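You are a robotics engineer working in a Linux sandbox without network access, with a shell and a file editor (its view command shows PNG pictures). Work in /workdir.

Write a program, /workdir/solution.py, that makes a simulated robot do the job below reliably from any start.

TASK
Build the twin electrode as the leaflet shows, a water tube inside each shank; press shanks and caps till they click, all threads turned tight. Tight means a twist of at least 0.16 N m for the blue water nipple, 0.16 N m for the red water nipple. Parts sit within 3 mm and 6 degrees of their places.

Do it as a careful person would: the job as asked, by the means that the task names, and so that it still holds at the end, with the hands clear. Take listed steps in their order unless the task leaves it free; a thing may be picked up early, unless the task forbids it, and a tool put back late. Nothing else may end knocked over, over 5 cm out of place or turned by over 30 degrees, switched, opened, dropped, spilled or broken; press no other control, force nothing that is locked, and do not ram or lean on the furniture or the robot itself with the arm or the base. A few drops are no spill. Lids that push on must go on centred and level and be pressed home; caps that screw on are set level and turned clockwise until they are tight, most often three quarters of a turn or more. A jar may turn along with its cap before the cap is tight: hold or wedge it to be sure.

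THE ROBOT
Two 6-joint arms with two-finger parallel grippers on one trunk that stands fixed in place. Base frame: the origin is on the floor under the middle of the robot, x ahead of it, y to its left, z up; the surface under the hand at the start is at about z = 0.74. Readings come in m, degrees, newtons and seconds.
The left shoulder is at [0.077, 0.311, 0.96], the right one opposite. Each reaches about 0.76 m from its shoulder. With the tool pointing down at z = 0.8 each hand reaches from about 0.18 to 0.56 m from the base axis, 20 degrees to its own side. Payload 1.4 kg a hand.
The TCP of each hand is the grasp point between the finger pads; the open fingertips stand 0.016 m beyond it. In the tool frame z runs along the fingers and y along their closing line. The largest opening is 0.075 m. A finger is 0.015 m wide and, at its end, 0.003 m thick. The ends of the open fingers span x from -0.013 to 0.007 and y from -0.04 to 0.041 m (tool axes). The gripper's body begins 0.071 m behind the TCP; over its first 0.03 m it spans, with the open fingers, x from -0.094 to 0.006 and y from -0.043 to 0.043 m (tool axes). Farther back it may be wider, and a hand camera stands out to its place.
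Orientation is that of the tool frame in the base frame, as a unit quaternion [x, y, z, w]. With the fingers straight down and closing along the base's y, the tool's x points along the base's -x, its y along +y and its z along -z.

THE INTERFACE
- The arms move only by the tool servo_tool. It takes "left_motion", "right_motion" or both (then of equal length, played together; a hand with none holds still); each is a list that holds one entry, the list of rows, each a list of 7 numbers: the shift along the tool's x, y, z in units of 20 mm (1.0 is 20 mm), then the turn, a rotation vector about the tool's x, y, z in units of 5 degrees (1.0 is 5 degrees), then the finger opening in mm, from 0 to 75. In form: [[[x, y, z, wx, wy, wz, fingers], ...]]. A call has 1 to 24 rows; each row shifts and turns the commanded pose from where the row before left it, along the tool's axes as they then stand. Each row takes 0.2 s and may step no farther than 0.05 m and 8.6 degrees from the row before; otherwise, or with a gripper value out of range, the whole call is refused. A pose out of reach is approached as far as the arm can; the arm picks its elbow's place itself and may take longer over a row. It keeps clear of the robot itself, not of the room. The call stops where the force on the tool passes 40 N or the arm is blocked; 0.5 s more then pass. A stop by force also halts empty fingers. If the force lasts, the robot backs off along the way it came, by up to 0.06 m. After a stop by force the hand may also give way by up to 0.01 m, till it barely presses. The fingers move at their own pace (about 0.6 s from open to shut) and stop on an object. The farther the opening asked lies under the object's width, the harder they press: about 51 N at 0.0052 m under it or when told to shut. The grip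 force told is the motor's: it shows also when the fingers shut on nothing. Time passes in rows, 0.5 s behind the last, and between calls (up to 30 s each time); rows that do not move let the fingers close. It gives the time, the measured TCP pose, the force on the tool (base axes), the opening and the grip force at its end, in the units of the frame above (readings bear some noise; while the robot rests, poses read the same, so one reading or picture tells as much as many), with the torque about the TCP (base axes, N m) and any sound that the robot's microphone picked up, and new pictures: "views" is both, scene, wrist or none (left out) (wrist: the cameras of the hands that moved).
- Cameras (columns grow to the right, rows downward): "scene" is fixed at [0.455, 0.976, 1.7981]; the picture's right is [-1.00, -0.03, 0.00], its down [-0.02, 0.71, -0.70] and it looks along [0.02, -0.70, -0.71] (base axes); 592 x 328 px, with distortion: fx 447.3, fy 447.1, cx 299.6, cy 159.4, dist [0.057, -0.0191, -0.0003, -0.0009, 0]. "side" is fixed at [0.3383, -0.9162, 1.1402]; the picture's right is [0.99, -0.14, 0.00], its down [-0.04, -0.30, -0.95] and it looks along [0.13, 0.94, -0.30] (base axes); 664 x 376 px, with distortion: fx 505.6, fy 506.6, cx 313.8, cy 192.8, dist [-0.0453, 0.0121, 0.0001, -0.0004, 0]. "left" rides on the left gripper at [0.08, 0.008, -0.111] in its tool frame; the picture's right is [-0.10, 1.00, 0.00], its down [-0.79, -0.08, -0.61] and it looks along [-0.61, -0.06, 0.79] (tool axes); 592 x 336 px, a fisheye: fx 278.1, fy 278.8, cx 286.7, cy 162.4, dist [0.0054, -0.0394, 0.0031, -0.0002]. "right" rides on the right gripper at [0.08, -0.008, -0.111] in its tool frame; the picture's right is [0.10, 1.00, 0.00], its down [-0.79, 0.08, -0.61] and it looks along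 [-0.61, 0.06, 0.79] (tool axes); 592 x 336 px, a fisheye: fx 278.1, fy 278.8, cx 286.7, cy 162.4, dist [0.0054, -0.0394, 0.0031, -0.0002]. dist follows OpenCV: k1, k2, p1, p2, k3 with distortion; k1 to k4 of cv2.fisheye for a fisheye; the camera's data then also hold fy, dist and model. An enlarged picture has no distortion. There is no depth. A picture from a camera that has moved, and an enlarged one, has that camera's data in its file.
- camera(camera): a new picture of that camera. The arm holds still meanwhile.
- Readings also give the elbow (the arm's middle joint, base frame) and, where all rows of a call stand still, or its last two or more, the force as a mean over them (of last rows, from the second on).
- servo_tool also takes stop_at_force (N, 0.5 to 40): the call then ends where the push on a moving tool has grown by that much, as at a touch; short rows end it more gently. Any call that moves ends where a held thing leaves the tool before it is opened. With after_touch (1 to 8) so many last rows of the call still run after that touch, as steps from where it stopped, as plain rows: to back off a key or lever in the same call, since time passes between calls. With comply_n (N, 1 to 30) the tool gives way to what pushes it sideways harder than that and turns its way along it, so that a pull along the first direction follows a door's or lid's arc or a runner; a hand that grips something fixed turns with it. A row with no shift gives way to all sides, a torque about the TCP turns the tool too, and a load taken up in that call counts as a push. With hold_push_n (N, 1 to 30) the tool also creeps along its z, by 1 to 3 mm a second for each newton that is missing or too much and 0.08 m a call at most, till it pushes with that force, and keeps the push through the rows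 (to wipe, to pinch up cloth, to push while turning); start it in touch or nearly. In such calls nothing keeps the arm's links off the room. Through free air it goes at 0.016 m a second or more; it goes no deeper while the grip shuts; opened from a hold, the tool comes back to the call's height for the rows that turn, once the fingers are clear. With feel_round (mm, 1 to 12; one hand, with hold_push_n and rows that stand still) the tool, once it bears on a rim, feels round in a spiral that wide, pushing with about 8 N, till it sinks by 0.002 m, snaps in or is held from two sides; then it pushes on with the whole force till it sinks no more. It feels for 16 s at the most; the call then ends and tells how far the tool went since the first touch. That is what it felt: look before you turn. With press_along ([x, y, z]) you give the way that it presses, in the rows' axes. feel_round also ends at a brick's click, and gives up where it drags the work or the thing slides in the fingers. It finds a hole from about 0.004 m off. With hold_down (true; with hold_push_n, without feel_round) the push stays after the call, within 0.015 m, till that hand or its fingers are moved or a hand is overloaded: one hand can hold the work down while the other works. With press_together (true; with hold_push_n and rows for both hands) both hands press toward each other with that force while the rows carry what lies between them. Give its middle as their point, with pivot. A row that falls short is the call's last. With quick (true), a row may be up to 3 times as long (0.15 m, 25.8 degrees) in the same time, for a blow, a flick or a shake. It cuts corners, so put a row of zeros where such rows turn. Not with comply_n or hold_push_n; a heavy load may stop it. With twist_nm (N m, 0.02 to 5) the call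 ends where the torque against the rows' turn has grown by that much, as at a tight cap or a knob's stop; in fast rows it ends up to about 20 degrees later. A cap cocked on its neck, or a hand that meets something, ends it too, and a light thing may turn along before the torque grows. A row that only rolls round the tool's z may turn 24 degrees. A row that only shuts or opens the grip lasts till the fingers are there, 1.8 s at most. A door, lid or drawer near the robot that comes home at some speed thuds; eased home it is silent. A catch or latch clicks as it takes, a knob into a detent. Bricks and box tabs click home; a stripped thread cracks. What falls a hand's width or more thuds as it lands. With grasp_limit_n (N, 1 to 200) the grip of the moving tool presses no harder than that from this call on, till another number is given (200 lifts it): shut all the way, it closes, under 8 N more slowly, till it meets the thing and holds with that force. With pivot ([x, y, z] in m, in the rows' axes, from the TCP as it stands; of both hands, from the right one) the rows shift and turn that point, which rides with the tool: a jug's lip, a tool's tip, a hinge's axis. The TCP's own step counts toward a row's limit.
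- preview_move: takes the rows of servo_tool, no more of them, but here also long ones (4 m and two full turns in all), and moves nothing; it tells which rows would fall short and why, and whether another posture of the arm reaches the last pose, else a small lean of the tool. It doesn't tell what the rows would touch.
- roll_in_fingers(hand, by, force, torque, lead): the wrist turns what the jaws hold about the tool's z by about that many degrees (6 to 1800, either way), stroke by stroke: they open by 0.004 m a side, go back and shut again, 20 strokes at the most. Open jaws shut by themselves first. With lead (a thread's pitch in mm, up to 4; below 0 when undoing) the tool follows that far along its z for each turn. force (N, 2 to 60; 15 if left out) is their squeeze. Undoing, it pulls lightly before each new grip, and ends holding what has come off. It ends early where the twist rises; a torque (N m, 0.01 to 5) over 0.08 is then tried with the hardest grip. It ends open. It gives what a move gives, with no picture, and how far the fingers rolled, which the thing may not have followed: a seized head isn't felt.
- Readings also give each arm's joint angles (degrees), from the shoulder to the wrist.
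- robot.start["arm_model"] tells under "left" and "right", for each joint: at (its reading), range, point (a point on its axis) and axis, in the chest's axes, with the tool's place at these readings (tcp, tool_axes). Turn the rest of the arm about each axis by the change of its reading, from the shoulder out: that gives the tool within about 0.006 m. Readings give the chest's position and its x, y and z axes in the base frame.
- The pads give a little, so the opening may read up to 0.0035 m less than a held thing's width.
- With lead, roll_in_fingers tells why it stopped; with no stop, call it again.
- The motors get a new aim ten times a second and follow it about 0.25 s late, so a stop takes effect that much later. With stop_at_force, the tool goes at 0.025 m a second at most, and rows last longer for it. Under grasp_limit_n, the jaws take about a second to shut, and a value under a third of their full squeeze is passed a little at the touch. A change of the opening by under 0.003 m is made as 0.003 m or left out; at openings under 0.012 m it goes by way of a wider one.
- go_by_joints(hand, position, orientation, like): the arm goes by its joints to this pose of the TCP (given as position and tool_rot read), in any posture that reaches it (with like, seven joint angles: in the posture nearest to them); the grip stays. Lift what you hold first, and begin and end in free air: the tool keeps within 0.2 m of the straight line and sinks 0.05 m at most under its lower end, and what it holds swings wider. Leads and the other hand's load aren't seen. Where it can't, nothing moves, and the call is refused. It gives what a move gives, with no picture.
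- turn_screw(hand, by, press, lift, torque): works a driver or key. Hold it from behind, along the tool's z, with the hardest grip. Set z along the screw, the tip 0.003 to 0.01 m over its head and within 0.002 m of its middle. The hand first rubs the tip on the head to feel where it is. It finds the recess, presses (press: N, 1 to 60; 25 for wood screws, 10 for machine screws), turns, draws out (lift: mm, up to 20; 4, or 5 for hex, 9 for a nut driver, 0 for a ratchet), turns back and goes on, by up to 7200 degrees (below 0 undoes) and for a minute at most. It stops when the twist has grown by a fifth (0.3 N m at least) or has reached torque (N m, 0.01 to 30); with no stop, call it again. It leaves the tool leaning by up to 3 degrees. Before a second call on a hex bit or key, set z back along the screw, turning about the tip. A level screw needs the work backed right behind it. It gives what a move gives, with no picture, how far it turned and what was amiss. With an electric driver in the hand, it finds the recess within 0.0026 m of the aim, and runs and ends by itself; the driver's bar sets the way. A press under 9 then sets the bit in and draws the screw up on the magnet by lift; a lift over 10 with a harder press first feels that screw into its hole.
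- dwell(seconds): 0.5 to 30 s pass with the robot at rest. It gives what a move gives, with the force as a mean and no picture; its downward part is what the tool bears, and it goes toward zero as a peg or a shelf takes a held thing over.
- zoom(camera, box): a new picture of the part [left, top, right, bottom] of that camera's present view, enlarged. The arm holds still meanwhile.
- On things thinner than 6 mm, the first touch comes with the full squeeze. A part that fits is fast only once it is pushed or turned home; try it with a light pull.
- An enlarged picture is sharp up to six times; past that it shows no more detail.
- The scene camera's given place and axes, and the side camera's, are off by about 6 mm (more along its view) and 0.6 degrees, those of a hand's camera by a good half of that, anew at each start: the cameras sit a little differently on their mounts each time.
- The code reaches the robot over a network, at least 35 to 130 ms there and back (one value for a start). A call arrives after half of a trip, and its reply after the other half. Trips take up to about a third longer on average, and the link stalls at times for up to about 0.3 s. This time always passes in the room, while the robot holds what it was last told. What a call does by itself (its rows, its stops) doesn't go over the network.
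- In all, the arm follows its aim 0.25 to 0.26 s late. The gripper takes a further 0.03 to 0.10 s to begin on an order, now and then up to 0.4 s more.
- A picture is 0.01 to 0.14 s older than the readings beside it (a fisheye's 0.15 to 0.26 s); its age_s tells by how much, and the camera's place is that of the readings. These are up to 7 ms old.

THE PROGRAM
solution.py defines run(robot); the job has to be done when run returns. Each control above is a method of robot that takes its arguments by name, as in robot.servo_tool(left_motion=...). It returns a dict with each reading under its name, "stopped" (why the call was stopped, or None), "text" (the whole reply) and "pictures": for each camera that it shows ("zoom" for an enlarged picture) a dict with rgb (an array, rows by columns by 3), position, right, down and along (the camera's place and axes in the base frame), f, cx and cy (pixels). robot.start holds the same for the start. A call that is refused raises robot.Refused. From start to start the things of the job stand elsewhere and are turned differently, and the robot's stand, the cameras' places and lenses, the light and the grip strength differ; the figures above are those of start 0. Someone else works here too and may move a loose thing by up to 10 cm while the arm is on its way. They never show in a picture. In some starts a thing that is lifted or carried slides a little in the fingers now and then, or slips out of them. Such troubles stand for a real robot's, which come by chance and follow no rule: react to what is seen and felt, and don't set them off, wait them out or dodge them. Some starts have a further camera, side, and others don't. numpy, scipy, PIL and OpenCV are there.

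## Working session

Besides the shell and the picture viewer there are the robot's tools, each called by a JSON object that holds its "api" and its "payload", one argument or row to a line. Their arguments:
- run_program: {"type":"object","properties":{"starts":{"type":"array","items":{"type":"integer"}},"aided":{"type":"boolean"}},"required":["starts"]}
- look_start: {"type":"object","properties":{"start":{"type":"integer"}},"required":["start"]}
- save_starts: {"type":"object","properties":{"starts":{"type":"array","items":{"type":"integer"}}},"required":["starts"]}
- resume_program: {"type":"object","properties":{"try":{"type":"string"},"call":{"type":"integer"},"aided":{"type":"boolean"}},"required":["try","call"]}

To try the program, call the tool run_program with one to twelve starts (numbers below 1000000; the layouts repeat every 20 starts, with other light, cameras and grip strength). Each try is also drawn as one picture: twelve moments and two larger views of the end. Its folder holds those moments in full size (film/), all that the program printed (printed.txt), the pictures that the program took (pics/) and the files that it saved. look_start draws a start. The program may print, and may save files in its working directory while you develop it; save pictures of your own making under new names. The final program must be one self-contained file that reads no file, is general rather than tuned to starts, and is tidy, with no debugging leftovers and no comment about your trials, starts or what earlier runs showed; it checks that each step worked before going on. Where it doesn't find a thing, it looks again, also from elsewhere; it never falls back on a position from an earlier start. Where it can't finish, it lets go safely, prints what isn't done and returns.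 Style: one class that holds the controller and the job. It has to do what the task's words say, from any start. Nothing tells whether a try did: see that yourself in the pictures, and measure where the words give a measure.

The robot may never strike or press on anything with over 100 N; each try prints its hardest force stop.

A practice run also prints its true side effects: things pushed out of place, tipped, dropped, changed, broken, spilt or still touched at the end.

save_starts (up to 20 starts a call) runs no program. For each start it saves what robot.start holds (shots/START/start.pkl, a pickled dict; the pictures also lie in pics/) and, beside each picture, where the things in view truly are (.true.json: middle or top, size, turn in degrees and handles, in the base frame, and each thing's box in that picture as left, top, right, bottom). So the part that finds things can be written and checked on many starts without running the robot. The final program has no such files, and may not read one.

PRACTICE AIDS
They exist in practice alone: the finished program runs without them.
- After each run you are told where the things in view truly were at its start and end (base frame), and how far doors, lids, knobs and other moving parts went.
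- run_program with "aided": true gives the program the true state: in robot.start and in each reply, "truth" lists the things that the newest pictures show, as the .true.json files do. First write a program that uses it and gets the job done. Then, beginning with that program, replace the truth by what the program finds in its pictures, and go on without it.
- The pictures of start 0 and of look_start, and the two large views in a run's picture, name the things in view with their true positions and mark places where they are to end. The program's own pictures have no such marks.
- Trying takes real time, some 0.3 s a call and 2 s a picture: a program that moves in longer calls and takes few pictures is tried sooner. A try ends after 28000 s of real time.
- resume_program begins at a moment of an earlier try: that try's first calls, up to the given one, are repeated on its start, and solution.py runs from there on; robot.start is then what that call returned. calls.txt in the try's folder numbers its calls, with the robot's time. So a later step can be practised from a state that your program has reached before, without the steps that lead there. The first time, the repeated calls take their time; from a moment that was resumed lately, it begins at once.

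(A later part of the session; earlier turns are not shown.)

```bash
cd /workdir; cat src/40_plan.py src/50_handle.py
```

```text
    # ------------------------------------------------------------------ choosing grips

    def upright(self, part, height):
        """A part's pose over its hole, with its lower end at a height."""
        return self.holder.pose @ pose((0, HOLES[part.hole], height))

    @staticmethod
    def hover(part):
        """The height from which a part is lowered into its place."""
        return max(part.gates[0], HOLDER_TOP) + 20

    def strain(self, arm, *tools):
        """A cost that rises as the joints near their ends at any of some poses, or of some arrays of poses."""
        slack = np.min([self.slack(arm, tool) for tool in tools], axis=0)
        return np.where(slack > 2, 20 / (np.abs(slack) + 1), np.inf)

    def crowding(self, room, tool, opening, least=1):
        """A cost that rises as the open hand, coming along its axis to a pose, nears an obstacle."""
        gap = self.clearance(room, tool, opening)
        if gap > least:
            gap = min(gap + 2, *(self.clearance(room, tool @ pose((0, 0, -back)), opening) for back in (18, APPROACH)))
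        return 8 / gap if gap > 1 else 16 - 8 * gap if gap > least else math.inf

    def holds_from(self, arm, part, tools, costs, tilts):
        """The holds within reach among tool poses whose TCP is on a part's axis, drawn back to clear the table."""
        rise = tools[:, 2]
        lowest = rise[:, 3] + 16 * rise[:, 2] - 6 * np.abs(rise[:, 0]) - (part.width / 2 + 5) * np.abs(rise[:, 1])
        depths = np.maximum(part.depth, (1.2 - lowest) / np.maximum(-rise[:, 2], 0.1))
        tools = tools.copy()
        tools[:, :3, 3] -= depths[:, None] * tools[:, :3, 2]
        costs = (costs + 0.3 * (depths - part.depth) + 5 * np.abs(rise[:, 1])
                 + self.strain(arm, tools, tools @ pose((0, 0, -APPROACH)), pose((0, 0, 15)) @ tools))
        usable = (costs < np.inf) & (depths < 15.5) & (rise[:, 2] < -0.5)
        return [Record(arm=arm, tool=tools[k], cost=costs[k], tilt=tilts[k], depth=depths[k])
                for k in np.flatnonzero(usable)]

    def square_holds(self, arm, part, place):
        """The holds that shut squarely on a part at a pose."""
        tilts = np.tile(TILTS, 24)
        tools = place @ pose((0, 0, part.hold)) @ euler('ZY', range(0, 360, 15), 180 - np.array(TILTS))
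        tools = tools @ pose((PAD, 0, 0))
        return self.holds_from(arm, part, tools, ((tilts - 18) / 50) ** 2, tilts)

    def rough_holds(self, arm, part):
        """The holds that are good enough to shift a part; the fingers may turn it as they shut."""
        axis, holds = part.pose[:3, 2], []
        turns = euler('ZYZ', bearing(axis) + np.arange(0, 360, 12), 180 - np.r_[-24, -12, 0, 10, 18:55:3],
                      (0, -15, 15, -30, 30, -45, 45, -65, 65, -90, 90))
        skews = np.arcsin(np.minimum(1, np.abs(turns[:, :3, 1] @ axis))) / RAD
        most = 25 if abs(axis[2]) > 0.9 else 60 if part.length > 60 else 90
        for height in (part.hold, part.length - 16, 10) if part.kind == 'shank' else (part.hold,):
            costs = np.where(skews <= most, np.minimum(skews / 15, 4), np.inf) + 1.5 * (height != part.hold)
            holds += self.holds_from(arm, part, pose(apply(part.pose, (0, 0, height))) @ turns, costs, skews)
        return holds

    def best_hold(self, part, place, holds):
        """The cheapest of some holds once the surroundings are counted in, with the opening that suits them."""
        rooms = {name: self.obstacles(arm, [part]) for name, arm in self.arms.items()}
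        best = Record(total=math.inf)
        for hold in sorted(holds, key=lambda hold: hold.cost):
            if hold.cost + 2.5 > best.total:
                break
            if self.clearance(rooms[hold.arm.name], hold.tool, part.width + 6) < 1:
                continue
            skin = apply(inverse(hold.tool) @ place, part.shape.skin)
            for opening in np.minimum(part.width + np.array([6, 11, 18, 30, 45]), 75):
                play = min(self.distance(self.hand_shape(opening), skin + (0, 0, back)) for back in (0, 10))
                if play > 2:
                    total = hold.cost + 12 / min(play, 9) + self.crowding(rooms[hold.arm.name], hold.tool, opening)
                    if total < best.total:
                        best, hold.total, hold.opening = hold, total, opening
                    if total == math.inf or play > 8:
                        break
        return best

    def watching(self, arm, part, tools):
        """The best tool pose for the other hand's camera while an arm holds a part at some tool poses, with its cost."""
        other, gates = self.other(arm), tools[1:-1]
        balls = [self.arm_balls(arm, self.angles_for(arm, tool)) for tool in tools]
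        room, things = self.obstacles(other, [part]), [thing for thing in self.things() if thing is not part]
        room.balls = np.vstack(balls)
        heights = np.maximum(part.gates, HOLDER_TOP + 5)
        target = self.upright(part, heights.mean() + 8)[:3, 3]
        points = [apply(self.upright(part, height), turned((-4, 14), (4, 14), (12, 14), (22, 14), sides=8))
                  for height in heights]
        first, options = unit(target - self.camera_pose(arm.name, gates[0])[:3, 3]), []
        for turn, dip, distance in itertools.product(range(-105, 106, 15), (48, 61, 74), (220, 270, 330, 400, 480, 570)):
            tool = self.viewpoint(other, target, self.outward(other, target) + turn, dip, distance, 20)
            eye = self.camera_pose(other.name, tool)[:3, 3]
            options.append((self.strain(other, tool) + distance / 150 + 6 * (unit(target - eye) @ first) ** 2, tool, eye))
        best = Record(cost=14.0, tool=None)
        for cost, tool, eye in sorted(options, key=lambda option: option[0]):
            for held, near, rim in zip(gates, balls[1:], points):
                if cost < best.cost:
                    hand = Record(shape=self.hand_shape(part.width), pose=held)
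                    cost += 14 / len(gates) * (1 - self.in_sight(eye, rim, [hand], near[:6], things).mean())
            if cost < best.cost and self.clearance(room, tool, 75, arm=other) > 25:
                best = Record(cost=cost, tool=tool)
        return best

    def setting(self, arm, part, in_hand, watched=False):
        """The best way to set in a part that is held like this: its cost, the part's turn and the watcher's pose."""
        room, turns = self.obstacles(arm, [part]), np.arange(0, 360, 10)
        heights = self.hover(part), *np.add(part.gates, 3), part.seat + 6 * (part.kind == 'nipple')
        tools = np.array([self.upright(part, height) @ euler('ZY', turns, [0]) @ inverse(in_hand) for height in heights])
        costs, best = self.strain(arm, *tools, tools[-1] @ pose((0, 0, -APPROACH))), Record(cost=math.inf)
        for k in np.argsort(costs):
            if costs[k] + 0.5 >= best.cost:
                break
            cost = costs[k] + max(self.crowding(room, tool, part.width + 10, 1 - 4 * watched) for tool in tools[:, k])
            if cost < best.cost:
                watcher = self.watching(arm, part, tools[:, k]) if watched else Record(cost=0.0, tool=None)
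                if cost + max(watcher.cost - 2.5, 0) < best.cost:
                    best = Record(cost=cost + max(watcher.cost - 2.5, 0), turn=turns[k], watcher=watcher)
        return best

    def useful_holds(self, part, place, known):
        """The holds of a part at a pose with which it can also be set in; known keeps the costs of setting in."""
        holds = [hold for arm in self.arms.values() for hold in self.square_holds(arm, part, place)]
        for hold in holds:
            key = hold.arm.name, hold.tilt, round(hold.depth / 2)
            if key not in known:
                known[key] = self.setting(hold.arm, part, inverse(hold.tool) @ place).cost
            hold.cost += known[key]
        return [hold for hold in holds if hold.cost < math.inf]

    def free_spots(self, part):
        """Places before the holder where a part can lie in any direction, each with a cost."""
        room = self.obstacles(self.arms['left'], [part])
        spots = apply(self.holder.pose, list(itertools.product(range(-240, -79, 32), range(-360, 361, 40), [0])))
        gaps = [np.linalg.norm(spot[:2] - room.points[:, :2], axis=1).min() - part.length / 2 for spot in spots]
        return [(spot, 20 / (gap - 15)) for spot, gap in zip(spots, gaps) if gap > 20 and spot[0] > 220]

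    @staticmethod
    def squared(tool, part):
        """How a part lies in the hand once the fingers have shut on it at a pose, centred it and turned it square."""
        held = inverse(tool) @ part.pose
        axis = held[:3, 2]
        point = apply(held, (0, 0, np.clip(-held[:3, 3] @ axis, 0, part.length)))
        if abs(axis[1]) > 0.8 and part.length < 60:
            point, goal = apply(held, part.shape.centre), np.array([0, np.sign(axis[1]), 0])
        else:
            goal = unit(axis * (1, 0, 1))
        return about(point, (0, -point[1], 0), unit(np.cross(axis, goal)) * math.acos(min(axis @ goal, 1)) / RAD) @ held

    def ways_to_lay(self, part, in_hand):
        """Tool poses that bring a held part down over the origin, each with a cost and the tilt that the part takes."""
        tools = [leaning((0, 0, 0), 0, tilt) for tilt in range(-30, 51, 2)]
        for rest in {tilt for tilt in part.tilts + part.fallen if tilt in (0, 90, 93)}:
            options = []
            for tool in tools:
                place = tool @ in_hand
                miss = abs(math.acos(np.clip(place[2, 2], -1, 1)) / RAD - rest)
                lowest = apply(place, part.shape.skin)[:, 2].min()
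                drop = max(0, lowest + 1 - apply(tool, self.hand_shape(part.width + 14).skin)[:, 2].min())
                cost = miss / 8 + drop / 2 + (tool[0, 2] - 0.2) ** 2 + 3 * (rest not in part.tilts[:1])
                if miss < (45 if rest else 15):
                    options.append((cost, pose((*-apply(place, part.shape.centre)[:2], drop - lowest)) @ tool, rest))
            yield from sorted(options, key=lambda option: option[0])[:1]

    def better_place(self, arm, part, in_hand, known):
        """The tool pose at which to lay down a held part so that it can then be taken and set in, or None."""
        options, spots = [], self.free_spots(part)
        for (cost, laid, tilt), (spot, crowded), turn in itertools.product(self.ways_to_lay(part, in_hand), spots,
                                                                           range(-180, 180, 30)):
            tool = pose(spot, (0, 0, turn)) @ laid
            cost += crowded + np.linalg.norm(spot - part.pose[:3, 3]) / 250
            cost += self.strain(arm, tool, tool @ pose((0, 0, -APPROACH)))
            if cost < math.inf:
                place = self.resting_pose(part, spot, bearing((tool @ in_hand)[:3, 2]), tilt)
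                onward = min((option.cost for option in self.useful_holds(part, place, known)), default=20)
                options.append((cost + onward, tool, place))
        room, best, found = self.obstacles(arm, [part]), math.inf, None
        for cost, tool, place in sorted(options, key=lambda option: option[0])[:150]:
            cost += self.crowding(room, tool, part.width + 16) if cost + 3 < best else math.inf
            if cost + 2 < best:
                onward = self.best_hold(part, place, self.useful_holds(part, place, known))
                cost += min(onward.total - onward.cost, 10) if onward.total < math.inf else 10
                best, found = (cost, tool) if cost < best else (best, found)
        return found

    def plan(self, part):
        """How to take a part: a hold, which is direct if the part can go straight in with it."""
        hold = self.best_hold(part, part.pose, self.useful_holds(part, part.pose, {}))
        hold.direct = True
        if hold.total > 14 and (part.tilts or hold.total == math.inf):
            holds = [hold for arm in self.arms.values() for hold in self.rough_holds(arm, part)]
            rough = self.best_hold(part, part.pose, holds)
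            if rough.total < hold.total - 4 - 6 * part.moves:
                hold, rough.direct = rough, False
        return hold


    # ------------------------------------------------------------------ taking and laying down

    def take(self, part, hold):
        """Grips a part after a last look at it and lifts it clear."""
        arm, before = hold.arm, part.pose
        arm.opening = hold.opening
        self.travel(arm, hold.tool @ pose((0, 0, -APPROACH)))
        self.grip(arm, hold.opening)
        view = self.look(arm.name, apply(part.pose, part.shape.centre), part.shape.radius + 22)
        if self.fit_resting(part, [view], 8)[0] < 0.5:
            raise RuntimeError(f'the {part.name} is not where it was seen')
        grip_point = (0, 0, apply(inverse(before), hold.tool[:3, 3])[2])
        self.close_in(arm, pose(apply(part.pose, grip_point) - apply(before, grip_point)) @ hold.tool)
        self.close_on(arm, part, 30)
        self.forget(part)
        lift = 15 if part.tilts else 26
        part.state, part.tilts, part.fallen = 'held', part.tilts + part.fallen, ()
        self.glide(arm, pose((0, 0, lift)) @ arm.pose, 5)

    def close_in(self, arm, tool):
        """Takes the open fingers the last of the way, along their axis."""
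        self.settle(arm, tool @ pose((0, 0, -14)), 1.2, 3)
        self.glide(arm, tool, 4)

    def close_on(self, arm, part, force):
        """Shuts the fingers on a part and reckons how it then lies in the hand."""
        self.grip(arm, 0, grasp_limit_n=force)
        if not self.gripping(arm, part):
            raise RuntimeError(f'the fingers missed the {part.name}')
        part.in_hand, arm.load = self.squared(arm.pose, part), part

    @staticmethod
    def gripping(arm, part):
        return arm.opening == 0 and arm.width > part.width * 0.45

    def let_go(self, arm, play=10):
        """Opens the fingers a little and draws them back."""
        part, arm.load = arm.load, None
        self.grip(arm, max(arm.width, part.width if part else 0) + play)
        self.glide(arm, arm.pose @ pose((0, 0, -APPROACH)), 8)

    def lay_down(self, arm, part):
        """Puts the held part on the table, at a place from which it can well be taken again."""
        tool = self.better_place(arm, part, part.in_hand, {})
        if tool is None:
            raise RuntimeError(f'there is no place to lay down the {part.name}')
        self.travel(arm, pose((0, 0, 20)) @ tool)
        self.settle(arm, pose((0, 0, 6)) @ tool, 1.5, 2)
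        self.glide(arm, pose((0, 0, -2)) @ tool, 2)
        part.state, part.moves = 'loose', part.moves + 1
        self.note_find(part, part.pose, 0.3)
        self.let_go(arm, 14)

    # ------------------------------------------------------------------ setting in

    def plumb(self, part):
        """A part's pose set upright over its hole, at its present height and turn."""
        return pose(self.upright(part, part.pose[2, 3])[:3, 3], (0, 0, bearing(part.pose[:3, 0])))

    def base_of(self, part):
        """The mounted part that a part goes onto, or None if it goes into the holder."""
        kind = {'dust cap': 'nipple', 'shank': 'tube', 'sleeve': 'shank', 'cap': 'shank'}.get(part.kind)
        return next((other for other in self.parts if other.kind == kind and other.hole == part.hole), None)

    def watch(self, arm, watcher):
        """Posts the other hand where it sees an arm's work. Returns the cameras that are to watch."""
        other, cameras = self.other(arm), [arm.name]
        if watcher.tool is not None:
            other.opening = 75.0
            self.travel(other, watcher.tool)
            self.grip(other, 75)
            cameras.append(other.name)
        return cameras + [name for name in self.cameras if name not in HANDS and watcher.cost > 10]

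    def measure(self, part, cameras, reach, play=3.0):
        """Fits a part, what it goes onto and the holder to pictures from several sides. Returns how well it fits.

        play is how far the part may be to the side of where it is thought to be.
        """
        base = self.base_of(part)
        views = [self.look(name, apply(part.pose, (0, 0, part.length / 4)), 62) for name in cameras]
        moving = [part] + ([base] if base and base.kind == 'tube' else [])
        fixed = [self.holder] + [other for other in self.parts if other.state == 'home' and other.kind != 'tube'
                                 and other is not part]
        loose = [self.loosen(view, 2.5, 0.7) for view in views]
        self.refine(loose, views, fixed, (16, 10, 6))
        loose += [self.loosen(part, (play, play, 3), (1.7 * play, 1.7 * play, part.spin))]
        loose += [self.loosen(tube, 0.5, (1, 1, 0.01)) for tube in moving[1:]]
        self.snap(loose[len(views):], views, part, reach, (-5, 0, 5))
        return self.refine(loose, views, moving + fixed, (14, 10, 6, 4, 3, 2))[:, 0]

    def off_centre(self, part, gate):
        """How far a part's axis misses, at a height, the middle of what it has to pass there."""
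        base = self.base_of(part)
        middle = apply(base.pose, (0, 0, base.length)) if gate > HOLDER_TOP else self.upright(part, gate)[:3, 3]
        foot, axis = part.pose[:3, 3], part.pose[:3, 2]
        return (foot + axis * (gate - foot[2]) / axis[2] - middle) * (1, 1, 0)

    def set_in(self, arm, part):
        """Lowers the held part into its place, watched by both hands' cameras. Returns the cameras that watch."""
        setting = self.setting(arm, part, part.in_hand, True)
        if setting.cost == math.inf:
            raise RuntimeError(f'the {part.name} can not be set in as it is held')

        def tool_for(height, gate):
            offset = part.pose[:3, 3] - self.off_centre(part, gate) - part.pose[:3, 2] * (part.pose[2, 3] - gate)
            return pose((*offset[:2], height), turn_of(self.holder.pose) + (0, 0, setting.turn)) @ inverse(part.in_hand)

        def measure(reach):
            if not self.gripping(arm, part):
                raise RuntimeError(f'the {part.name} slipped out')
            if self.measure(part, cameras, reach).max() < 0.45:
                raise RuntimeError(f'the {part.name} is not made out in the hand')
            part.in_hand = inverse(arm.pose) @ part.pose

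        def enters(gate):
            for _ in range(4):
                self.settle(arm, tool_for(gate - 4.5, gate), tries=1, blocked=True)
                if part.pose[2, 3] < gate - 2.2:
                    break
            measure(3)
            return part.pose[2, 3] < gate - 2

        hover = self.upright(part, self.hover(part)) @ pose(turn=(0, 0, setting.turn)) @ inverse(part.in_hand)
        self.travel(arm, hover)
        self.settle(arm, hover, 2, 3)
        cameras = self.watch(arm, setting.watcher)
        measure(8)
        for gate in part.gates:
            for _ in range(5):
                for _ in range(3):
                    self.settle(arm, tool_for(gate + 3.5, gate), 0.7, 4)
                    expected = part.pose[:3, 3]
                    measure(2)
                    if np.linalg.norm(part.pose[:3, 3] - expected) < 0.7:
                        break
                if enters(gate):
                    break
            else:
                raise RuntimeError(f'the {part.name} does not go in')
        self.settle(arm, tool_for(part.rest - 2, part.gates[-1]), tries=2, blocked=True)
        measure(3)
        return cameras

    def regrip(self, part):
        """Takes a part that stands in its place with the fingers as upright as the reach allows."""
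        holds = [hold for arm in self.arms.values() for hold in self.square_holds(arm, part, part.pose)]
        for hold in holds:
            hold.cost += ((hold.tilt - 10) / 12) ** 2
        hold = self.best_hold(part, part.pose, holds)
        hold.arm.opening = hold.opening
        self.travel(hold.arm, hold.tool @ pose((0, 0, -APPROACH)))
        self.close_in(hold.arm, hold.tool)
        self.settle(hold.arm, hold.tool, 1, 2)
        self.close_on(hold.arm, part, 200)
        return hold.arm

    def press(self, arm, part, force):
        """Sets the held part upright, pushes it straight down with a force and eases off. Returns whether it clicked."""
        tool = self.plumb(part) @ inverse(part.in_hand)
        self.settle(arm, tool, 0.8, 2, blocked=True)
        self.send(arm, [self.aim_for(arm, tool, push) for push in np.linspace(0, force, 16)])
        clicked = any(sound in self.reply['text'] for sound in ('click', 'snap'))
        self.relax(arm)
        return clicked

    def press_home(self, arm, part):
        """Presses the held part, harder each time, till it has clicked and sits on its seat."""
        for force in (15, 21, 28):
            clicked = self.press(arm, part, force)
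            if (clicked or force == 28) and self.standing_height(part, arm.name) < 1.2:
                return
        raise RuntimeError(f'the {part.name} does not go home')

    def stroke_for(self, part):
        """The arm and the longest run of tool poses with which a nipple can be turned clockwise."""
        best, headings = Record(merit=0), np.arange(180, -180, -7.5)
        for arm, tilt in itertools.product(self.arms.values(), (10, 18, 26, 34, 42)):
            turns = euler('ZY', headings + self.outward(arm, part.pose[:3, 3]), [180 - tilt])
            tools = pose(self.upright(part, part.seat + part.hold)[:3, 3]) @ turns @ pose((PAD, 0, -part.depth))
            room = self.obstacles(arm, [part])
            free = [slack > 6 and self.clearance(room, pose((0, 0, 4)) @ tool, part.width + 10) > 4
                    for slack, tool in zip(self.slack(arm, tools), tools)]
            for usable, run in itertools.groupby(range(len(free)), free.__getitem__):
                run = list(run)[:22]
                if usable and len(run) * (70 - tilt) > best.merit:
                    best = Record(merit=len(run) * (70 - tilt), arm=arm, tools=tools[run])
        return best.arm, best.tools

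    def standing_height(self, part, camera):
        """How far a part that stands in its place is still above its seat, from one picture."""
        part.pose = self.plumb(part)
        fits = self.measure(part, [camera], 7, 0.3)[0] > 0.4
        return part.pose[2, 3] - part.seat if fits else math.inf

    def stroke(self, arm, part, tools, force):
        """Turns a nipple through some tool poses and comes back open. Returns the twist at the end, in N m."""
        self.settle(arm, tools[0], 1.5, 2)
        self.grip(arm, 0, grasp_limit_n=force)
        if not self.gripping(arm, part):
            raise RuntimeError(f'the fingers missed the {part.name}')
        way = [self.aim_for(arm, tool, 3) for tool in tools]
        back = [self.aim_for(arm, tool) for tool in tools[::-1]]
        self.send(arm, way + back[:1])
        twist = arm.moment[2]
        self.relax(arm)
        self.grip(arm, part.width + 10)
        reached = np.argmax([np.trace(inverse(aim) @ arm.aim) for aim in back])
        self.move(arm, self.between(arm.aim, back[reached], 10) + back[reached + 1:])
        return twist

    def screw(self, part):
        """Turns a nipple down with a light grip, then on with a hard one until it twice withstands a firm twist."""
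        arm, tools = self.stroke_for(part)
        arm.opening = part.width + 10
        self.travel(arm, tools[0] @ pose((0, 0, -APPROACH)))
        self.close_in(arm, tools[0])
        for _ in range(400 // len(tools)):
            twist = self.stroke(arm, part, tools, 20)
            if self.standing_height(part, arm.name) < (1.5 if twist > 0.14 else 0.3):
                break
        else:
            raise RuntimeError(f'the {part.name} does not go down')
        twists = [0]
        while min(twists[-2:]) < 0.27:
            if len(twists) > 15:
                raise RuntimeError(f'the {part.name} does not get tight')
            twists.append(self.stroke(arm, part, tools[:7], 26 + 4 * len(twists)))
        self.let_go(arm)
```

```bash
cd /workdir; cat src/60_job.py src/90_run.py dev/debug.py dev/tail_run.py dev/build.py dev/ed.py
```

```text
    # ------------------------------------------------------------------ the job

    def survey(self):
        """Learns where the arms, the cameras and all things truly are."""
        for arm in self.arms.values():
            self.rest(arm)
        self.find_holder()
        sighted = {name: self.sight_holder(name, 10) for name in self.cameras if name not in HANDS}
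        for arm in self.arms.values():
            self.calibrate_arm(arm)
        if not sighted['scene']:
            self.sight_holder('scene', 40)
        self.find_leaflet(self.look('scene', self.holder.pose[:3, 3], 1000))
        if self.leaflet.pose is None:
            self.find_leaflet(self.near_view(apply(self.holder.pose, [(120, 0, 0)]), 260))
        self.mark_unseen()
        for x, y in itertools.product((-160, 110), (-390, -130, 130, 390)):
            self.learn(self.look('scene', apply(self.holder.pose, (x, y, 0)), 150))
        self.seek(self.blocks + self.parts, 12)

    def stands(self, part):
        """Looks whether a part stands in its place. Returns how far it is above its seat, or infinity."""
        part.pose = pose(self.upright(part, np.clip(part.pose[2, 3], part.seat, part.rest))[:3, 3],
                         (0, 0, bearing(part.pose[:3, 0])))
        points = apply(part.pose, ring(part.width / 2 + 5, part.hold, sides=8))
        arm = self.watch_by_hand(points, 60, hidden=part, dips=(50, 62, 74))
        return self.standing_height(part, arm.name if arm else 'scene')

    def advance(self, part):
        """Takes the next step with a part: loose, held, set, home."""
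        arm = next((arm for arm in self.arms.values() if arm.load is part), None)
        if part.state == 'loose':
            self.locate(part)
            hold = self.plan(part)
            if hold.total == math.inf:
                raise RuntimeError(f'the {part.name} can not be gripped where it lies')
            self.take(part, hold)
            if not hold.direct:
                self.lay_down(hold.arm, part)
        elif part.state == 'held':
            cameras = self.set_in(arm, part)
            part.state = 'set'
            if part.kind in ('dust cap', 'cap') and arm.pose[2, 2] < -0.8:
                self.grip(arm, 0, grasp_limit_n=200)
                return
            self.let_go(arm)
            if self.measure(part, cameras, 3).max() < 0.45 or part.pose[2, 3] > part.rest + 3:
                raise RuntimeError(f'the {part.name} does not stand in its place')
        else:
            if part.kind == 'nipple':
                self.screw(part)
            elif part.rest > part.seat or part.pose[2, 3] > part.seat + 2:
                arm = arm or self.regrip(part)
                self.press_home(arm, part)
                self.let_go(arm)
            part.state, part.pose = 'home', self.plumb(part)

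    def recover(self, part, again):
        """Frees the hands after a mishap and finds out what became of a part; again tells that it is not the first."""
        for arm in self.arms.values():
            self.relax(arm)
            if part.state == 'held' and arm.load and self.gripping(arm, part):
                if np.linalg.norm(self.off_centre(part, part.gates[0])) < 15:
                    self.glide(arm, pose((0, 0, max(0, self.hover(part) - part.pose[2, 3]))) @ arm.pose, 5)
                return self.lay_down(arm, part) if again else None
            if arm.opening == 0:
                self.let_go(arm)
        if part.state != 'loose':
            lost_at, part.state = part.pose[:3, 3], 'set'
            if self.stands(part) > part.rest - part.seat + 3:
                part.state, part.pose = 'loose', None
                self.mark_unseen(lost_at * (1, 1, 0))
                self.seek([part], 20)

    def mount(self, part):
        """Brings a part home, and starts over from where things stand if something goes wrong."""
        mishaps, clear = [], True
        for _ in range(24):
            try:
                if not clear:
                    self.recover(part, mishaps[-2:] == ['held', 'held'])
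                clear = True
                self.advance(part)
            except (RuntimeError, self.robot.Refused) as mishap:
                print(f'Trying again: {mishap}')
                mishaps.append(part.state)
                clear = False
            if part.state == 'home':
                return
            if len(mishaps) > 7:
                break
        raise RuntimeError(f'the {part.name} could not be mounted')

    def withdraw(self):
        """Lays down what a hand still holds and takes both hands clear."""
        for arm in self.arms.values():
            for step in ('lay down', 'open', 'rest'):
                try:
                    if step == 'lay down' and arm.load and arm.load.state == 'held' and self.gripping(arm, arm.load):
                        self.recover(arm.load, True)
                    elif step == 'open' and arm.opening == 0:
                        self.let_go(arm)
                    elif step == 'rest':
                        self.rest(arm)
                except (RuntimeError, self.robot.Refused) as mishap:
                    print(f'While withdrawing: {mishap}')

    def build(self):
        try:
            self.survey()
            for part in self.parts:
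                self.mount(part)
        except (RuntimeError, self.robot.Refused) as mishap:
            print(f'Stopped: {mishap}')
        self.withdraw()
        missing = [part.name for part in self.parts if part.state != 'home']
        print('Not done: ' + ', '.join(missing) if missing else 'The twin electrode is built.')

def run(robot):
    TwinElectrode(robot).build()
import pickle, time, traceback, os
np.set_printoptions(precision=1, suppress=True, linewidth=200)
def r1(x,n=1): return np.round(np.asarray(x,float),n).tolist()
def extra(rep): return [l for l in rep['text'].split('\n') if not l.startswith(('left_','right_','chest','time','left joints','right joints'))]
class Spy:
    def __init__(s,robot,dbg): s._r=robot; s._d=dbg; s.start=robot.start; s.Refused=robot.Refused; s.n=0
    def __getattr__(s,name):
        f=getattr(s._r,name)
        def call(**k):
            r=f(**k); s.n+=1; d=s._d
            if r.get('truth'): d.take_truth(r['truth'])
            d.calls.append((s.n,name,k,{a:b for a,b in r.items() if a not in('pictures','truth')}))
            if name!='zoom' and extra(r): d.note('  <',' | '.join(extra(r))[:200])
            return r
        return call
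class Debug(TwinElectrode):
    def __init__(s,robot,saved=None):
        s.calls=[]; s.metas=[]; s.true={}; s.notes=[]; s.t0=time.time(); s.c0=time.process_time(); s.marks={}
        if saved:
            s.robot=Spy(robot,s); z=pickle.load(open(f'/workdir/runs/{saved[0]}/mark_{saved[1]}.pkl','rb')); s.robot.n=z.pop('n'); s.__dict__.update(z); s.hand_shapes={}
            s.holder.shape=s.holder_shape(); return
        super().__init__(Spy(robot,s))
        s.take_truth(robot.start.get('truth',[]))
    def mark(s,label):
        for c in s.cameras.values(): c.lens={**c.lens,'rgb':np.zeros((*c.lens['rgb'].shape[:2],0))}
        z={k:v for k,v in s.__dict__.items() if k not in('robot','calls','metas','notes','t0','c0','marks','hand_shapes','survey')}; z['n']=s.robot.n
        s.reply={k:v for k,v in s.reply.items() if k!='pictures'}; z['reply']=s.reply
        pickle.dump(z,open(f'mark_{s.robot.n}.pkl','wb'))
    def take_truth(s,things):
        if isinstance(things,dict): things=things.get('things',[])
        for t in things:
            c=np.array(t['centre'])*1000-TABLE; L=t['size'][2]*1000
            T=pose(c,(0,0,t['yaw']))@pose(turn=(0,t.get('tilt',0),0))@pose((0,0,-L/2)); name=t['name']
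            if name in('spatter sleeve','welding cap'):
                name="shank's "+name.replace('spatter ',''); ks=[k for k in s.true if k.endswith(name)]; d=[np.linalg.norm(s.true[k].c-c) for k in ks]
                if len(ks)<2 and (not ks or d[0]>20): name=('long ','short ')[len(ks)]+name
                else:
                    held=[a.load.name for a in s.arms.values() if a.load and a.load.name in ks] if hasattr(s,'arms') else []
                    name=ks[int(np.argmin(d))] if min(d)<20 or not held else held[0]
            s.true[name]=Record(pose=T,c=c,raw=t,n=s.robot.n if hasattr(s,'robot') else 0)
    def say(s,*a): print('[%d t%.0f]'%(s.robot.n,s.reply['time']),*a,flush=True); s.note(*a)
    def note(s,*a): s.notes.append('[%d t%.0f] '%(s.robot.n,s.reply['time'])+' '.join(str(x) for x in a))
    def view_of(s,name,picture):
        v=super().view_of(name,picture); v.n=s.robot.n
        v.meta=dict(n=v.n,camera=name,f=v.f,centre=v.centre,pose=v.pose,angles=v.angles,given=s.given_pose(picture),tag=getattr(s,'tag',''),
            hands=[(s.arms[h].width,k.pose) for h,k in zip(HANDS,v.hands)],balls=v.balls,holder=s.holder.pose,
            parts={p.name:(p.state,p.pose) for p in s.parts},blocks=[b.pose for b in s.blocks],leaflet=s.leaflet.pose,true={k:(t.pose,t.n) for k,t in s.true.items()})
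        s.metas.append(v.meta); return v
    def refine(s,loose,views,things,*a,**k):
        r=super().refine(loose,views,things,*a,**k)
        for v in views:
            if hasattr(v,'meta') and things[0].pose is not None: v.meta['fit']=(v.pose,{t.name:t.pose for t in things if hasattr(t,'name')})
        return r
    def frame(s):
        """truth -> robot frame, from the holder"""
        return getattr(s,'truth_frame',np.eye(4))
    def use_truth(s):
        ks=[k for k in s.true if k.endswith('block')]
        for b,k in zip(s.blocks,ks): b.pose=s.frame()@pose(s.true[k].c*(1,1,0),(0,0,s.true[k].raw['yaw']))
        for p in s.parts:
            if p.name in s.true and p.state=='loose': p.pose=s.frame()@s.true[p.name].pose
    def where(s,p,T=None):
        """a part's place over its hole"""
        T=inverse(s.upright(p,0))@(p.pose if T is None else T); return '%s lean %s'%(r1(T[:3,3]),r1(T[:2,2]/RAD))
    def truly(s,p):
        t=s.true[p.name]; c=apply(inverse(s.upright(p,0))@s.frame(),t.c)-(0,0,p.length/2); return 'true %s tilt %s'%(r1(c,0),t.raw.get('tilt',0))
    def state(s):
        return dict(holder=s.holder.pose,offsets={h:a.offsets for h,a in s.arms.items()},errors={n:c.error for n,c in s.cameras.items()},mounts={n:c.mount for n,c in s.cameras.items()},
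                    sightings=s.sightings,parts={p.name:(p.state,p.pose) for p in s.parts},blocks=[b.pose for b in s.blocks])
    def dump(s):
        pickle.dump(dict(calls=s.calls,metas=s.metas,state=s.state(),true={k:t.pose for k,t in s.true.items()}),open('log.pkl','wb')); open('notes.txt','w').write('\n'.join(s.notes)+'\n')
        print('real %.0f s, cpu %.0f s, sim %.0f s, calls %d, pics %d'%(time.time()-s.t0,time.process_time()-s.c0,s.reply['time'],s.robot.n,len(s.metas)))
SAVED=None
def run(robot):
    d=Test(robot,SAVED)
    try: d.main()
    except Exception: print(traceback.format_exc()[-700:]); d.note(traceback.format_exc())
    d.dump()
_print=print
class Verbose(Debug):
    def measure(s,p,cams,*k):
        w=s.where(p); sh=super().measure(p,cams,*k); b=s.base_of(p); a=s.arms.get(cams[0])
        s.note('  m',w[:w.index('lean')],'->',s.where(p),'base '+s.where(b) if b and b.kind=='tube' else '',r1(sh*100,0),s.truly(p) if p.name in s.true and s.true[p.name].n>=s.robot.n-1 else '','F',r1(a.force,0) if a else ''); return sh
    def travel(s,a,T):
        super().travel(a,T); e=inverse(a.aim)@a.reading
        if np.linalg.norm(e[:3,3])>12 or np.linalg.norm(turn_of(e))>2.5: s.note('  AIM OFF',a.name,r1(e[:3,3]),r1(turn_of(e)))
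    def refresh(s):
        for p,q in zip(s.parts,s.part_list()):
            for k,v in q.__dict__.items():
                if k not in ('pose','state','support','name','hole','tilts','fallen','moves') or not hasattr(p,k): setattr(p,k,v)
    def close_on(s,a,p,f):
        super().close_on(a,p,f); s.note('  closed',a.name,'width',r1(a.width),'in hand',r1(p.in_hand[:3,3]),r1(p.in_hand[:3,2],2))
    def take(s,p,h):
        s.taking=True
        try: super().take(p,h)
        finally: s.taking=False
    def fit_resting(s,p,v,r):
        sh=super().fit_resting(p,v,r)
        if getattr(s,'taking',0): s.note('  last look',r1(sh,2),r1(p.moved))
        return sh
    def identify(s,p,v):
        r=super().identify(p,v); s.note('  identify',v[0].camera,r1(r,2),r1(apply(p.pose,p.shape.centre),0),r1(p.pose[:3,2],2)); return r
    def plan(s,p):
        h=super().plan(p); s.note('  plan',*((h.arm.name,'tilt',r1(h.tilt,0),'open',h.opening,'total',r1(h.total),'direct' if h.direct else 'ROUGH') if h.total<math.inf else ('NONE',))); return h
    def setting(s,a,p,ih,watched=False):
        r=super().setting(a,p,ih,watched)
        if watched and r.cost<math.inf: s.note('  setting',r1(r.cost),'watcher',r1(r.watcher.cost))
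        return r
    def press(s,a,p,f):
        r=super().press(a,p,f); s.note('  press',f,r,'tilt',r1(math.acos(-a.pose[2,2])/RAD,0)); return r
    def stroke(s,a,p,t,f):
        r=super().stroke(a,p,t,f); s.note('  stroke',len(t),f,r1(r,2)); return r
    def survey(s):
        super().survey(); s.note('SURVEY',len(s.sightings),[len(s.cameras[h].tcps) for h in HANDS],'leaflet',s.leaflet.pose is not None,r1([t.support for t in s.blocks+s.parts]))
        G=[(s.true[p.name].c,apply(p.pose,p.shape.centre)) for p in s.parts if p.name in s.true and p.pose is not None and p.kind not in('sleeve','cap')]
        if len(G)>2:
            G=np.array(G); x=least_squares(lambda x:(apply(pose((x[0],x[1],0),(0,0,x[2])),G[:,0])-G[:,1])[:,:2].ravel(),np.zeros(3),loss='cauchy').x; s.truth_frame=pose((x[0],x[1],0),(0,0,x[2]))
    def advance(s,p):
        s.note('STEP',p.name,p.state); s.mark(p.name+' '+p.state); super().advance(p)
    def recover(s,p,again):
        s.note('RECOVER',p.name,p.state,again); super().recover(p,again); s.note('  recovered',p.state)
    def mount(s,p):
        if p.state!='home': super().mount(p)
    def build(s):
        global print
        print=lambda *a,**k:(_print('[%d]'%s.robot.n,*a,**k),s.note('PRINT',*a))
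        try: super().build()
        finally: print=_print
class Test(Verbose):
    def main(s):
        if SAVED: s.resume()
        else: s.build()
    def resume(s):
        s.refresh(); s.survey=lambda:None; s.build()
"""python3 dev/build.py [tail]  -> solution.py (with a dev tail) or the final text"""
import sys,glob
def text(tail=None):
    s=''.join(open(f).read() for f in sorted(glob.glob('/workdir/src/*.py')))
    if tail: s+='\n\n'+open('/workdir/dev/debug.py').read()+'\n\n'+open(f'/workdir/dev/tail_{tail}.py').read()
    return s
if __name__=='__main__':
    s=text(sys.argv[1] if len(sys.argv)>1 else None); compile(s,'solution.py','exec'); open('/workdir/solution.py','w').write(s); print(len(s.splitlines()),'lines')
import re
def sub(f,a,b):
    f='/workdir/'+f; s=open(f).read(); assert s.count(a)==1,(f,a[:60],s.count(a)); open(f,'w').write(s.replace(a,b))
def method(f,name,new):
    """replace a whole method (with its decorator)"""
    f='/workdir/'+f; s=open(f).read(); m=re.search(r'(    @staticmethod\n)?    def %s\(.*?(?=\n    (def |@|# ---)|\Z)'%name,s,re.S); assert m,name
    open(f,'w').write(s[:m.start()]+(new.strip('\n')+'\n' if new.strip() else '')+s[m.end()+(0 if new.strip() else 1):]+('\n' if m.end()==len(s) else ''))
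```

```bash
cd /workdir; python3 dev/build.py run
```

```text
1884 lines
```

{"api": "run_program", "payload": {
  "starts": [0,3,4,5],
  "aided": true
}}

```text
start 0: the program ran to its end; ended at 1606 s after 901 calls; force stops 0; side effects: none; picture: runs/023_start0/film.png
truly, at the start (base frame, m): long water tube middle [0.417, 0.211, 0.791], turned -100.0 degrees; spatter sleeve middle [0.367, 0.345, 0.752], turned -39.0 degrees; short water tube middle [0.601, -0.274, 0.779], turned -83.0 degrees; spatter sleeve middle [0.44, -0.18, 0.752], turned -46.0 degrees; long shank middle [0.651, 0.148, 0.752], turned 164.0 degrees; welding cap middle [0.633, 0.402, 0.748], turned 121.0 degrees; blue water nipple middle [0.567, 0.334, 0.753], turned -104.0 degrees; blue dust cap middle [0.498, 0.275, 0.75], turned -81.0 degrees; short shank middle [0.517, -0.164, 0.752], turned 148.0 degrees; welding cap middle [0.556, -0.353, 0.748], turned -149.0 degrees; red water nipple middle [0.669, -0.158, 0.753], turned -173.0 degrees; red dust cap middle [0.346, -0.24, 0.75], turned -51.0 degrees; long shank block middle [0.417, 0.211, 0.75], turned -100.0 degrees
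truly, at the end (base frame, m): long water tube middle [0.525, 0.033, 0.807], turned -62.0 degrees; spatter sleeve middle [0.526, 0.034, 0.816], turned -73.0 degrees; short water tube middle [0.525, -0.033, 0.795], turned -39.0 degrees; spatter sleeve middle [0.525, -0.032, 0.816], turned -74.0 degrees; long shank middle [0.525, 0.033, 0.826], turned -143.0 degrees; welding cap middle [0.525, 0.033, 0.876], turned 178.0 degrees; blue water nipple middle [0.525, 0.09, 0.802], turned 106.0 degrees; blue dust cap middle [0.525, 0.09, 0.816], turned -59.0 degrees; short shank middle [0.525, -0.033, 0.814], turned -72.0 degrees; welding cap middle [0.407, 0.179, 0.748], turned 109.0 degrees; red water nipple middle [0.525, -0.09, 0.802], turned -78.0 degrees; red dust cap middle [0.525, -0.09, 0.816], turned -103.0 degrees; long shank block middle [0.417, 0.211, 0.75], turned -100.0 degrees; short shank block middle [0.6, -0.274, 0.75], turned -83.0 degrees
[362] Trying again: the blue dust cap is not where it was seen
[629] Trying again: the short shank does not stand in its place
[901] The twin electrode is built.
real 1594 s, cpu 150 s, sim 1606 s, calls 901, pics 263

start 3: the program ran to its end; ended at 2983 s after 1729 calls; force stops 0; side effects: none; picture: runs/023_start3/film.png
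truly, at the start (base frame, m): long water tube middle [0.504, 0.428, 0.791], turned -107.0 degrees; spatter sleeve middle [0.274, 0.261, 0.752], turned -56.0 degrees; short water tube middle [0.641, -0.08, 0.779], turned -103.0 degrees; spatter sleeve middle [0.67, -0.152, 0.752], turned -87.0 degrees; long shank middle [0.68, 0.392, 0.752], turned 10.0 degrees; welding cap middle [0.612, 0.274, 0.748], turned -33.0 degrees; blue water nipple middle [0.395, 0.188, 0.753], turned -29.0 degrees; blue dust cap middle [0.393, 0.403, 0.75], turned -47.0 degrees; short shank middle [0.441, -0.225, 0.752], turned 112.0 degrees; welding cap middle [0.469, 0.009, 0.748], turned 68.0 degrees; red water nipple middle [0.385, 0.061, 0.753], turned -135.0 degrees; red dust cap middle [0.308, 0.026, 0.75], turned 24.0 degrees; long shank block middle [0.504, 0.428, 0.75], turned -107.0 degrees; short shank block middle [0.641, -0.08, 0.75], turned -103.0 degrees
truly, at the end (base frame, m): long water tube middle [0.525, 0.183, 0.807], turned -111.0 degrees; spatter sleeve middle [0.526, 0.183, 0.816], turned -16.0 degrees; short water tube middle [0.525, 0.117, 0.795], turned -85.0 degrees; spatter sleeve middle [0.525, 0.116, 0.817], turned -21.0 degrees; long shank middle [0.525, 0.183, 0.826], turned 146.0 degrees; welding cap middle [0.353, 0.189, 0.748], turned 149.0 degrees; blue water nipple middle [0.525, 0.24, 0.802], turned -162.0 degrees; blue dust cap middle [0.525, 0.24, 0.816], turned -159.0 degrees; short shank middle [0.525, 0.117, 0.816], turned -150.0 degrees; welding cap middle [0.469, 0.009, 0.748], turned 68.0 degrees; red water nipple middle [0.525, 0.06, 0.802], turned -73.0 degrees; red dust cap middle [0.525, 0.06, 0.816], turned 88.0 degrees; long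 shank block middle [0.504, 0.428, 0.75], turned -107.0 degrees
[968] Trying again: the long shank's welding cap does not go in
[1052] Trying again: the long shank's welding cap does not go in
[1170] Trying again: the long shank's welding cap does not go in
[1282] Trying again: the long shank's welding cap does not go in
[1394] Trying again: the long shank's welding cap does not go in
[1496] Trying again: the long shank's welding cap does not go in
[1606] Trying again: the long shank's welding cap does not go in
[1719] Trying again: the long shank's welding cap does not go in
[1719] Stopped: the long shank's welding cap could not be mounted
[1729] Not done: long shank's welding cap, short shank's welding cap
real 3430 s, cpu 329 s, sim 2983 s, calls 1729, pics 534

start 4: the program ran to its end; ended at 1239 s after 713 calls; force stops 0; side effects: none; picture: runs/023_start4/film.png
truly, at the start (base frame, m): long water tube middle [0.491, 0.338, 0.791], turned -99.0 degrees; spatter sleeve middle [0.419, 0.19, 0.752], turned 70.0 degrees; short water tube middle [0.588, -0.166, 0.779], turned -88.0 degrees; spatter sleeve middle [0.394, 0.044, 0.752], turned -126.0 degrees; long shank middle [0.556, 0.253, 0.752], turned 57.0 degrees; welding cap middle [0.658, 0.498, 0.748], turned 95.0 degrees; blue water nipple middle [0.622, 0.27, 0.753], turned 15.0 degrees; blue dust cap middle [0.631, 0.083, 0.75], turned -10.0 degrees; short shank middle [0.526, -0.292, 0.752], turned -114.0 degrees; welding cap middle [0.446, 0.019, 0.748], turned -124.0 degrees; red water nipple middle [0.42, -0.071, 0.753], turned -122.0 degrees; red dust cap middle [0.552, -0.085, 0.75], turned 71.0 degrees; long shank block middle [0.491, 0.338, 0.75], turned -99.0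 degrees; short shank block middle [0.588, -0.166, 0.75], turned -88.0 degrees
truly, at the end (base frame, m): long water tube middle [0.491, 0.338, 0.791], turned -99.0 degrees; spatter sleeve middle [0.419, 0.19, 0.752], turned 70.0 degrees; short water tube middle [0.588, -0.166, 0.779], turned -88.0 degrees; spatter sleeve middle [0.394, 0.044, 0.752], turned -126.0 degrees; long shank middle [0.556, 0.253, 0.752], turned 57.0 degrees; welding cap middle [0.658, 0.498, 0.748], turned 95.0 degrees; blue water nipple middle [0.525, 0.19, 0.802], turned 125.0 degrees; blue dust cap middle [0.631, 0.083, 0.75], turned -10.0 degrees; short shank middle [0.526, -0.292, 0.752], turned -114.0 degrees; welding cap middle [0.446, 0.019, 0.748], turned -124.0 degrees; red water nipple middle [0.525, 0.01, 0.802], turned -94.0 degrees; red dust cap middle [0.552, -0.085, 0.75], turned 71.0 degrees; long shank block middle [0.491, 0.338, 0.75], turned -99.0 degrees
[419] Trying again: the left arm was stopped: stopped in row 2 (left hand): the held thing left the tool; the commanded pose is now the measured one
[543] Trying again: the red water nipple does not get tight
[656] Trying again: the blue dust cap is not where it was seen
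[664] Trying again: the blue dust cap is not where it was seen
[672] Trying again: the blue dust cap is not where it was seen
[680] Trying again: the blue dust cap is not where it was seen
[688] Trying again: the blue dust cap is not where it was seen
[696] Trying again: the blue dust cap is not where it was seen
[704] Trying again: the blue dust cap is not where it was seen
[712] Trying again: the blue dust cap is not where it was seen
[712] Stopped: the blue dust cap could not be mounted
[713] Not done: blue dust cap, red dust cap, long water tube, short water tube, long shank, short shank, long shank's sleeve, short shank's sleeve, long shank's welding cap, short shank's welding cap
real 1054 s, cpu 82 s, sim 1239 s, calls 713, pics 116

start 5: the program ran to its end; ended at 2247 s after 1283 calls; force stops 0; side effects: none; picture: runs/023_start5/film.png
truly, at the start (base frame, m): long water tube middle [0.503, 0.173, 0.791], turned -93.0 degrees; spatter sleeve middle [0.387, -0.033, 0.752], turned -73.0 degrees; short water tube middle [0.614, -0.304, 0.779], turned -67.0 degrees; spatter sleeve middle [0.379, -0.247, 0.752], turned 155.0 degrees; long shank middle [0.592, 0.062, 0.752], turned 130.0 degrees; welding cap middle [0.585, 0.248, 0.748], turned 144.0 degrees; blue water nipple middle [0.394, 0.247, 0.753], turned -59.0 degrees; blue dust cap middle [0.399, -0.134, 0.75], turned 29.0 degrees; short shank middle [0.32, -0.355, 0.752], turned 148.0 degrees; welding cap middle [0.626, -0.106, 0.748], turned 93.0 degrees; red water nipple middle [0.618, -0.071, 0.753], turned 129.0 degrees; red dust cap middle [0.333, -0.171, 0.75], turned -23.0 degrees; long shank block middle [0.503, 0.173, 0.75], turned -93.0 degrees; short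 shank block middle [0.614, -0.304, 0.75], turned -67.0 degrees
truly, at the end (base frame, m): long water tube middle [0.525, -0.067, 0.807], turned -96.0 degrees; spatter sleeve middle [0.525, -0.067, 0.816], turned -50.0 degrees; short water tube middle [0.525, -0.133, 0.795], turned -41.0 degrees; spatter sleeve middle [0.525, -0.134, 0.816], turned 138.0 degrees; long shank middle [0.525, -0.067, 0.826], turned -112.0 degrees; welding cap middle [0.526, -0.067, 0.877], turned 83.0 degrees; blue water nipple middle [0.525, -0.01, 0.802], turned 150.0 degrees; blue dust cap middle [0.525, -0.01, 0.816], turned 52.0 degrees; short shank middle [0.525, -0.133, 0.814], turned -119.0 degrees; welding cap middle [0.626, -0.106, 0.748], turned 93.0 degrees; red water nipple middle [0.525, -0.19, 0.802], turned 5.0 degrees; red dust cap middle [0.525, -0.19, 0.816], turned 65.0 degrees; long shank block middle [0.503, 0.173, 0.751], turned -93.0 degrees; short shank block middle [0.614, -0.304, 0.75], turned -67.0 degrees
[376] Trying again: the left arm was stopped: stopped in row 1 (left hand): the held thing left the tool; the commanded pose is now the measured one
[1109] Trying again: the long shank's welding cap does not go home
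[1134] Trying again: the long shank's welding cap does not go home
[1160] Trying again: the long shank's welding cap does not go home
[1185] Trying again: the long shank's welding cap does not go home
[1209] Trying again: the long shank's welding cap does not go home
[1232] Trying again: the long shank's welding cap does not go home
[1254] Trying again: the long shank's welding cap does not go home
[1280] Trying again: the long shank's welding cap does not go home
[1280] Stopped: the long shank's welding cap could not be mounted
[1283] Not done: long shank's welding cap, short shank's welding cap
real 2104 s, cpu 145 s, sim 2247 s, calls 1283, pics 281
```

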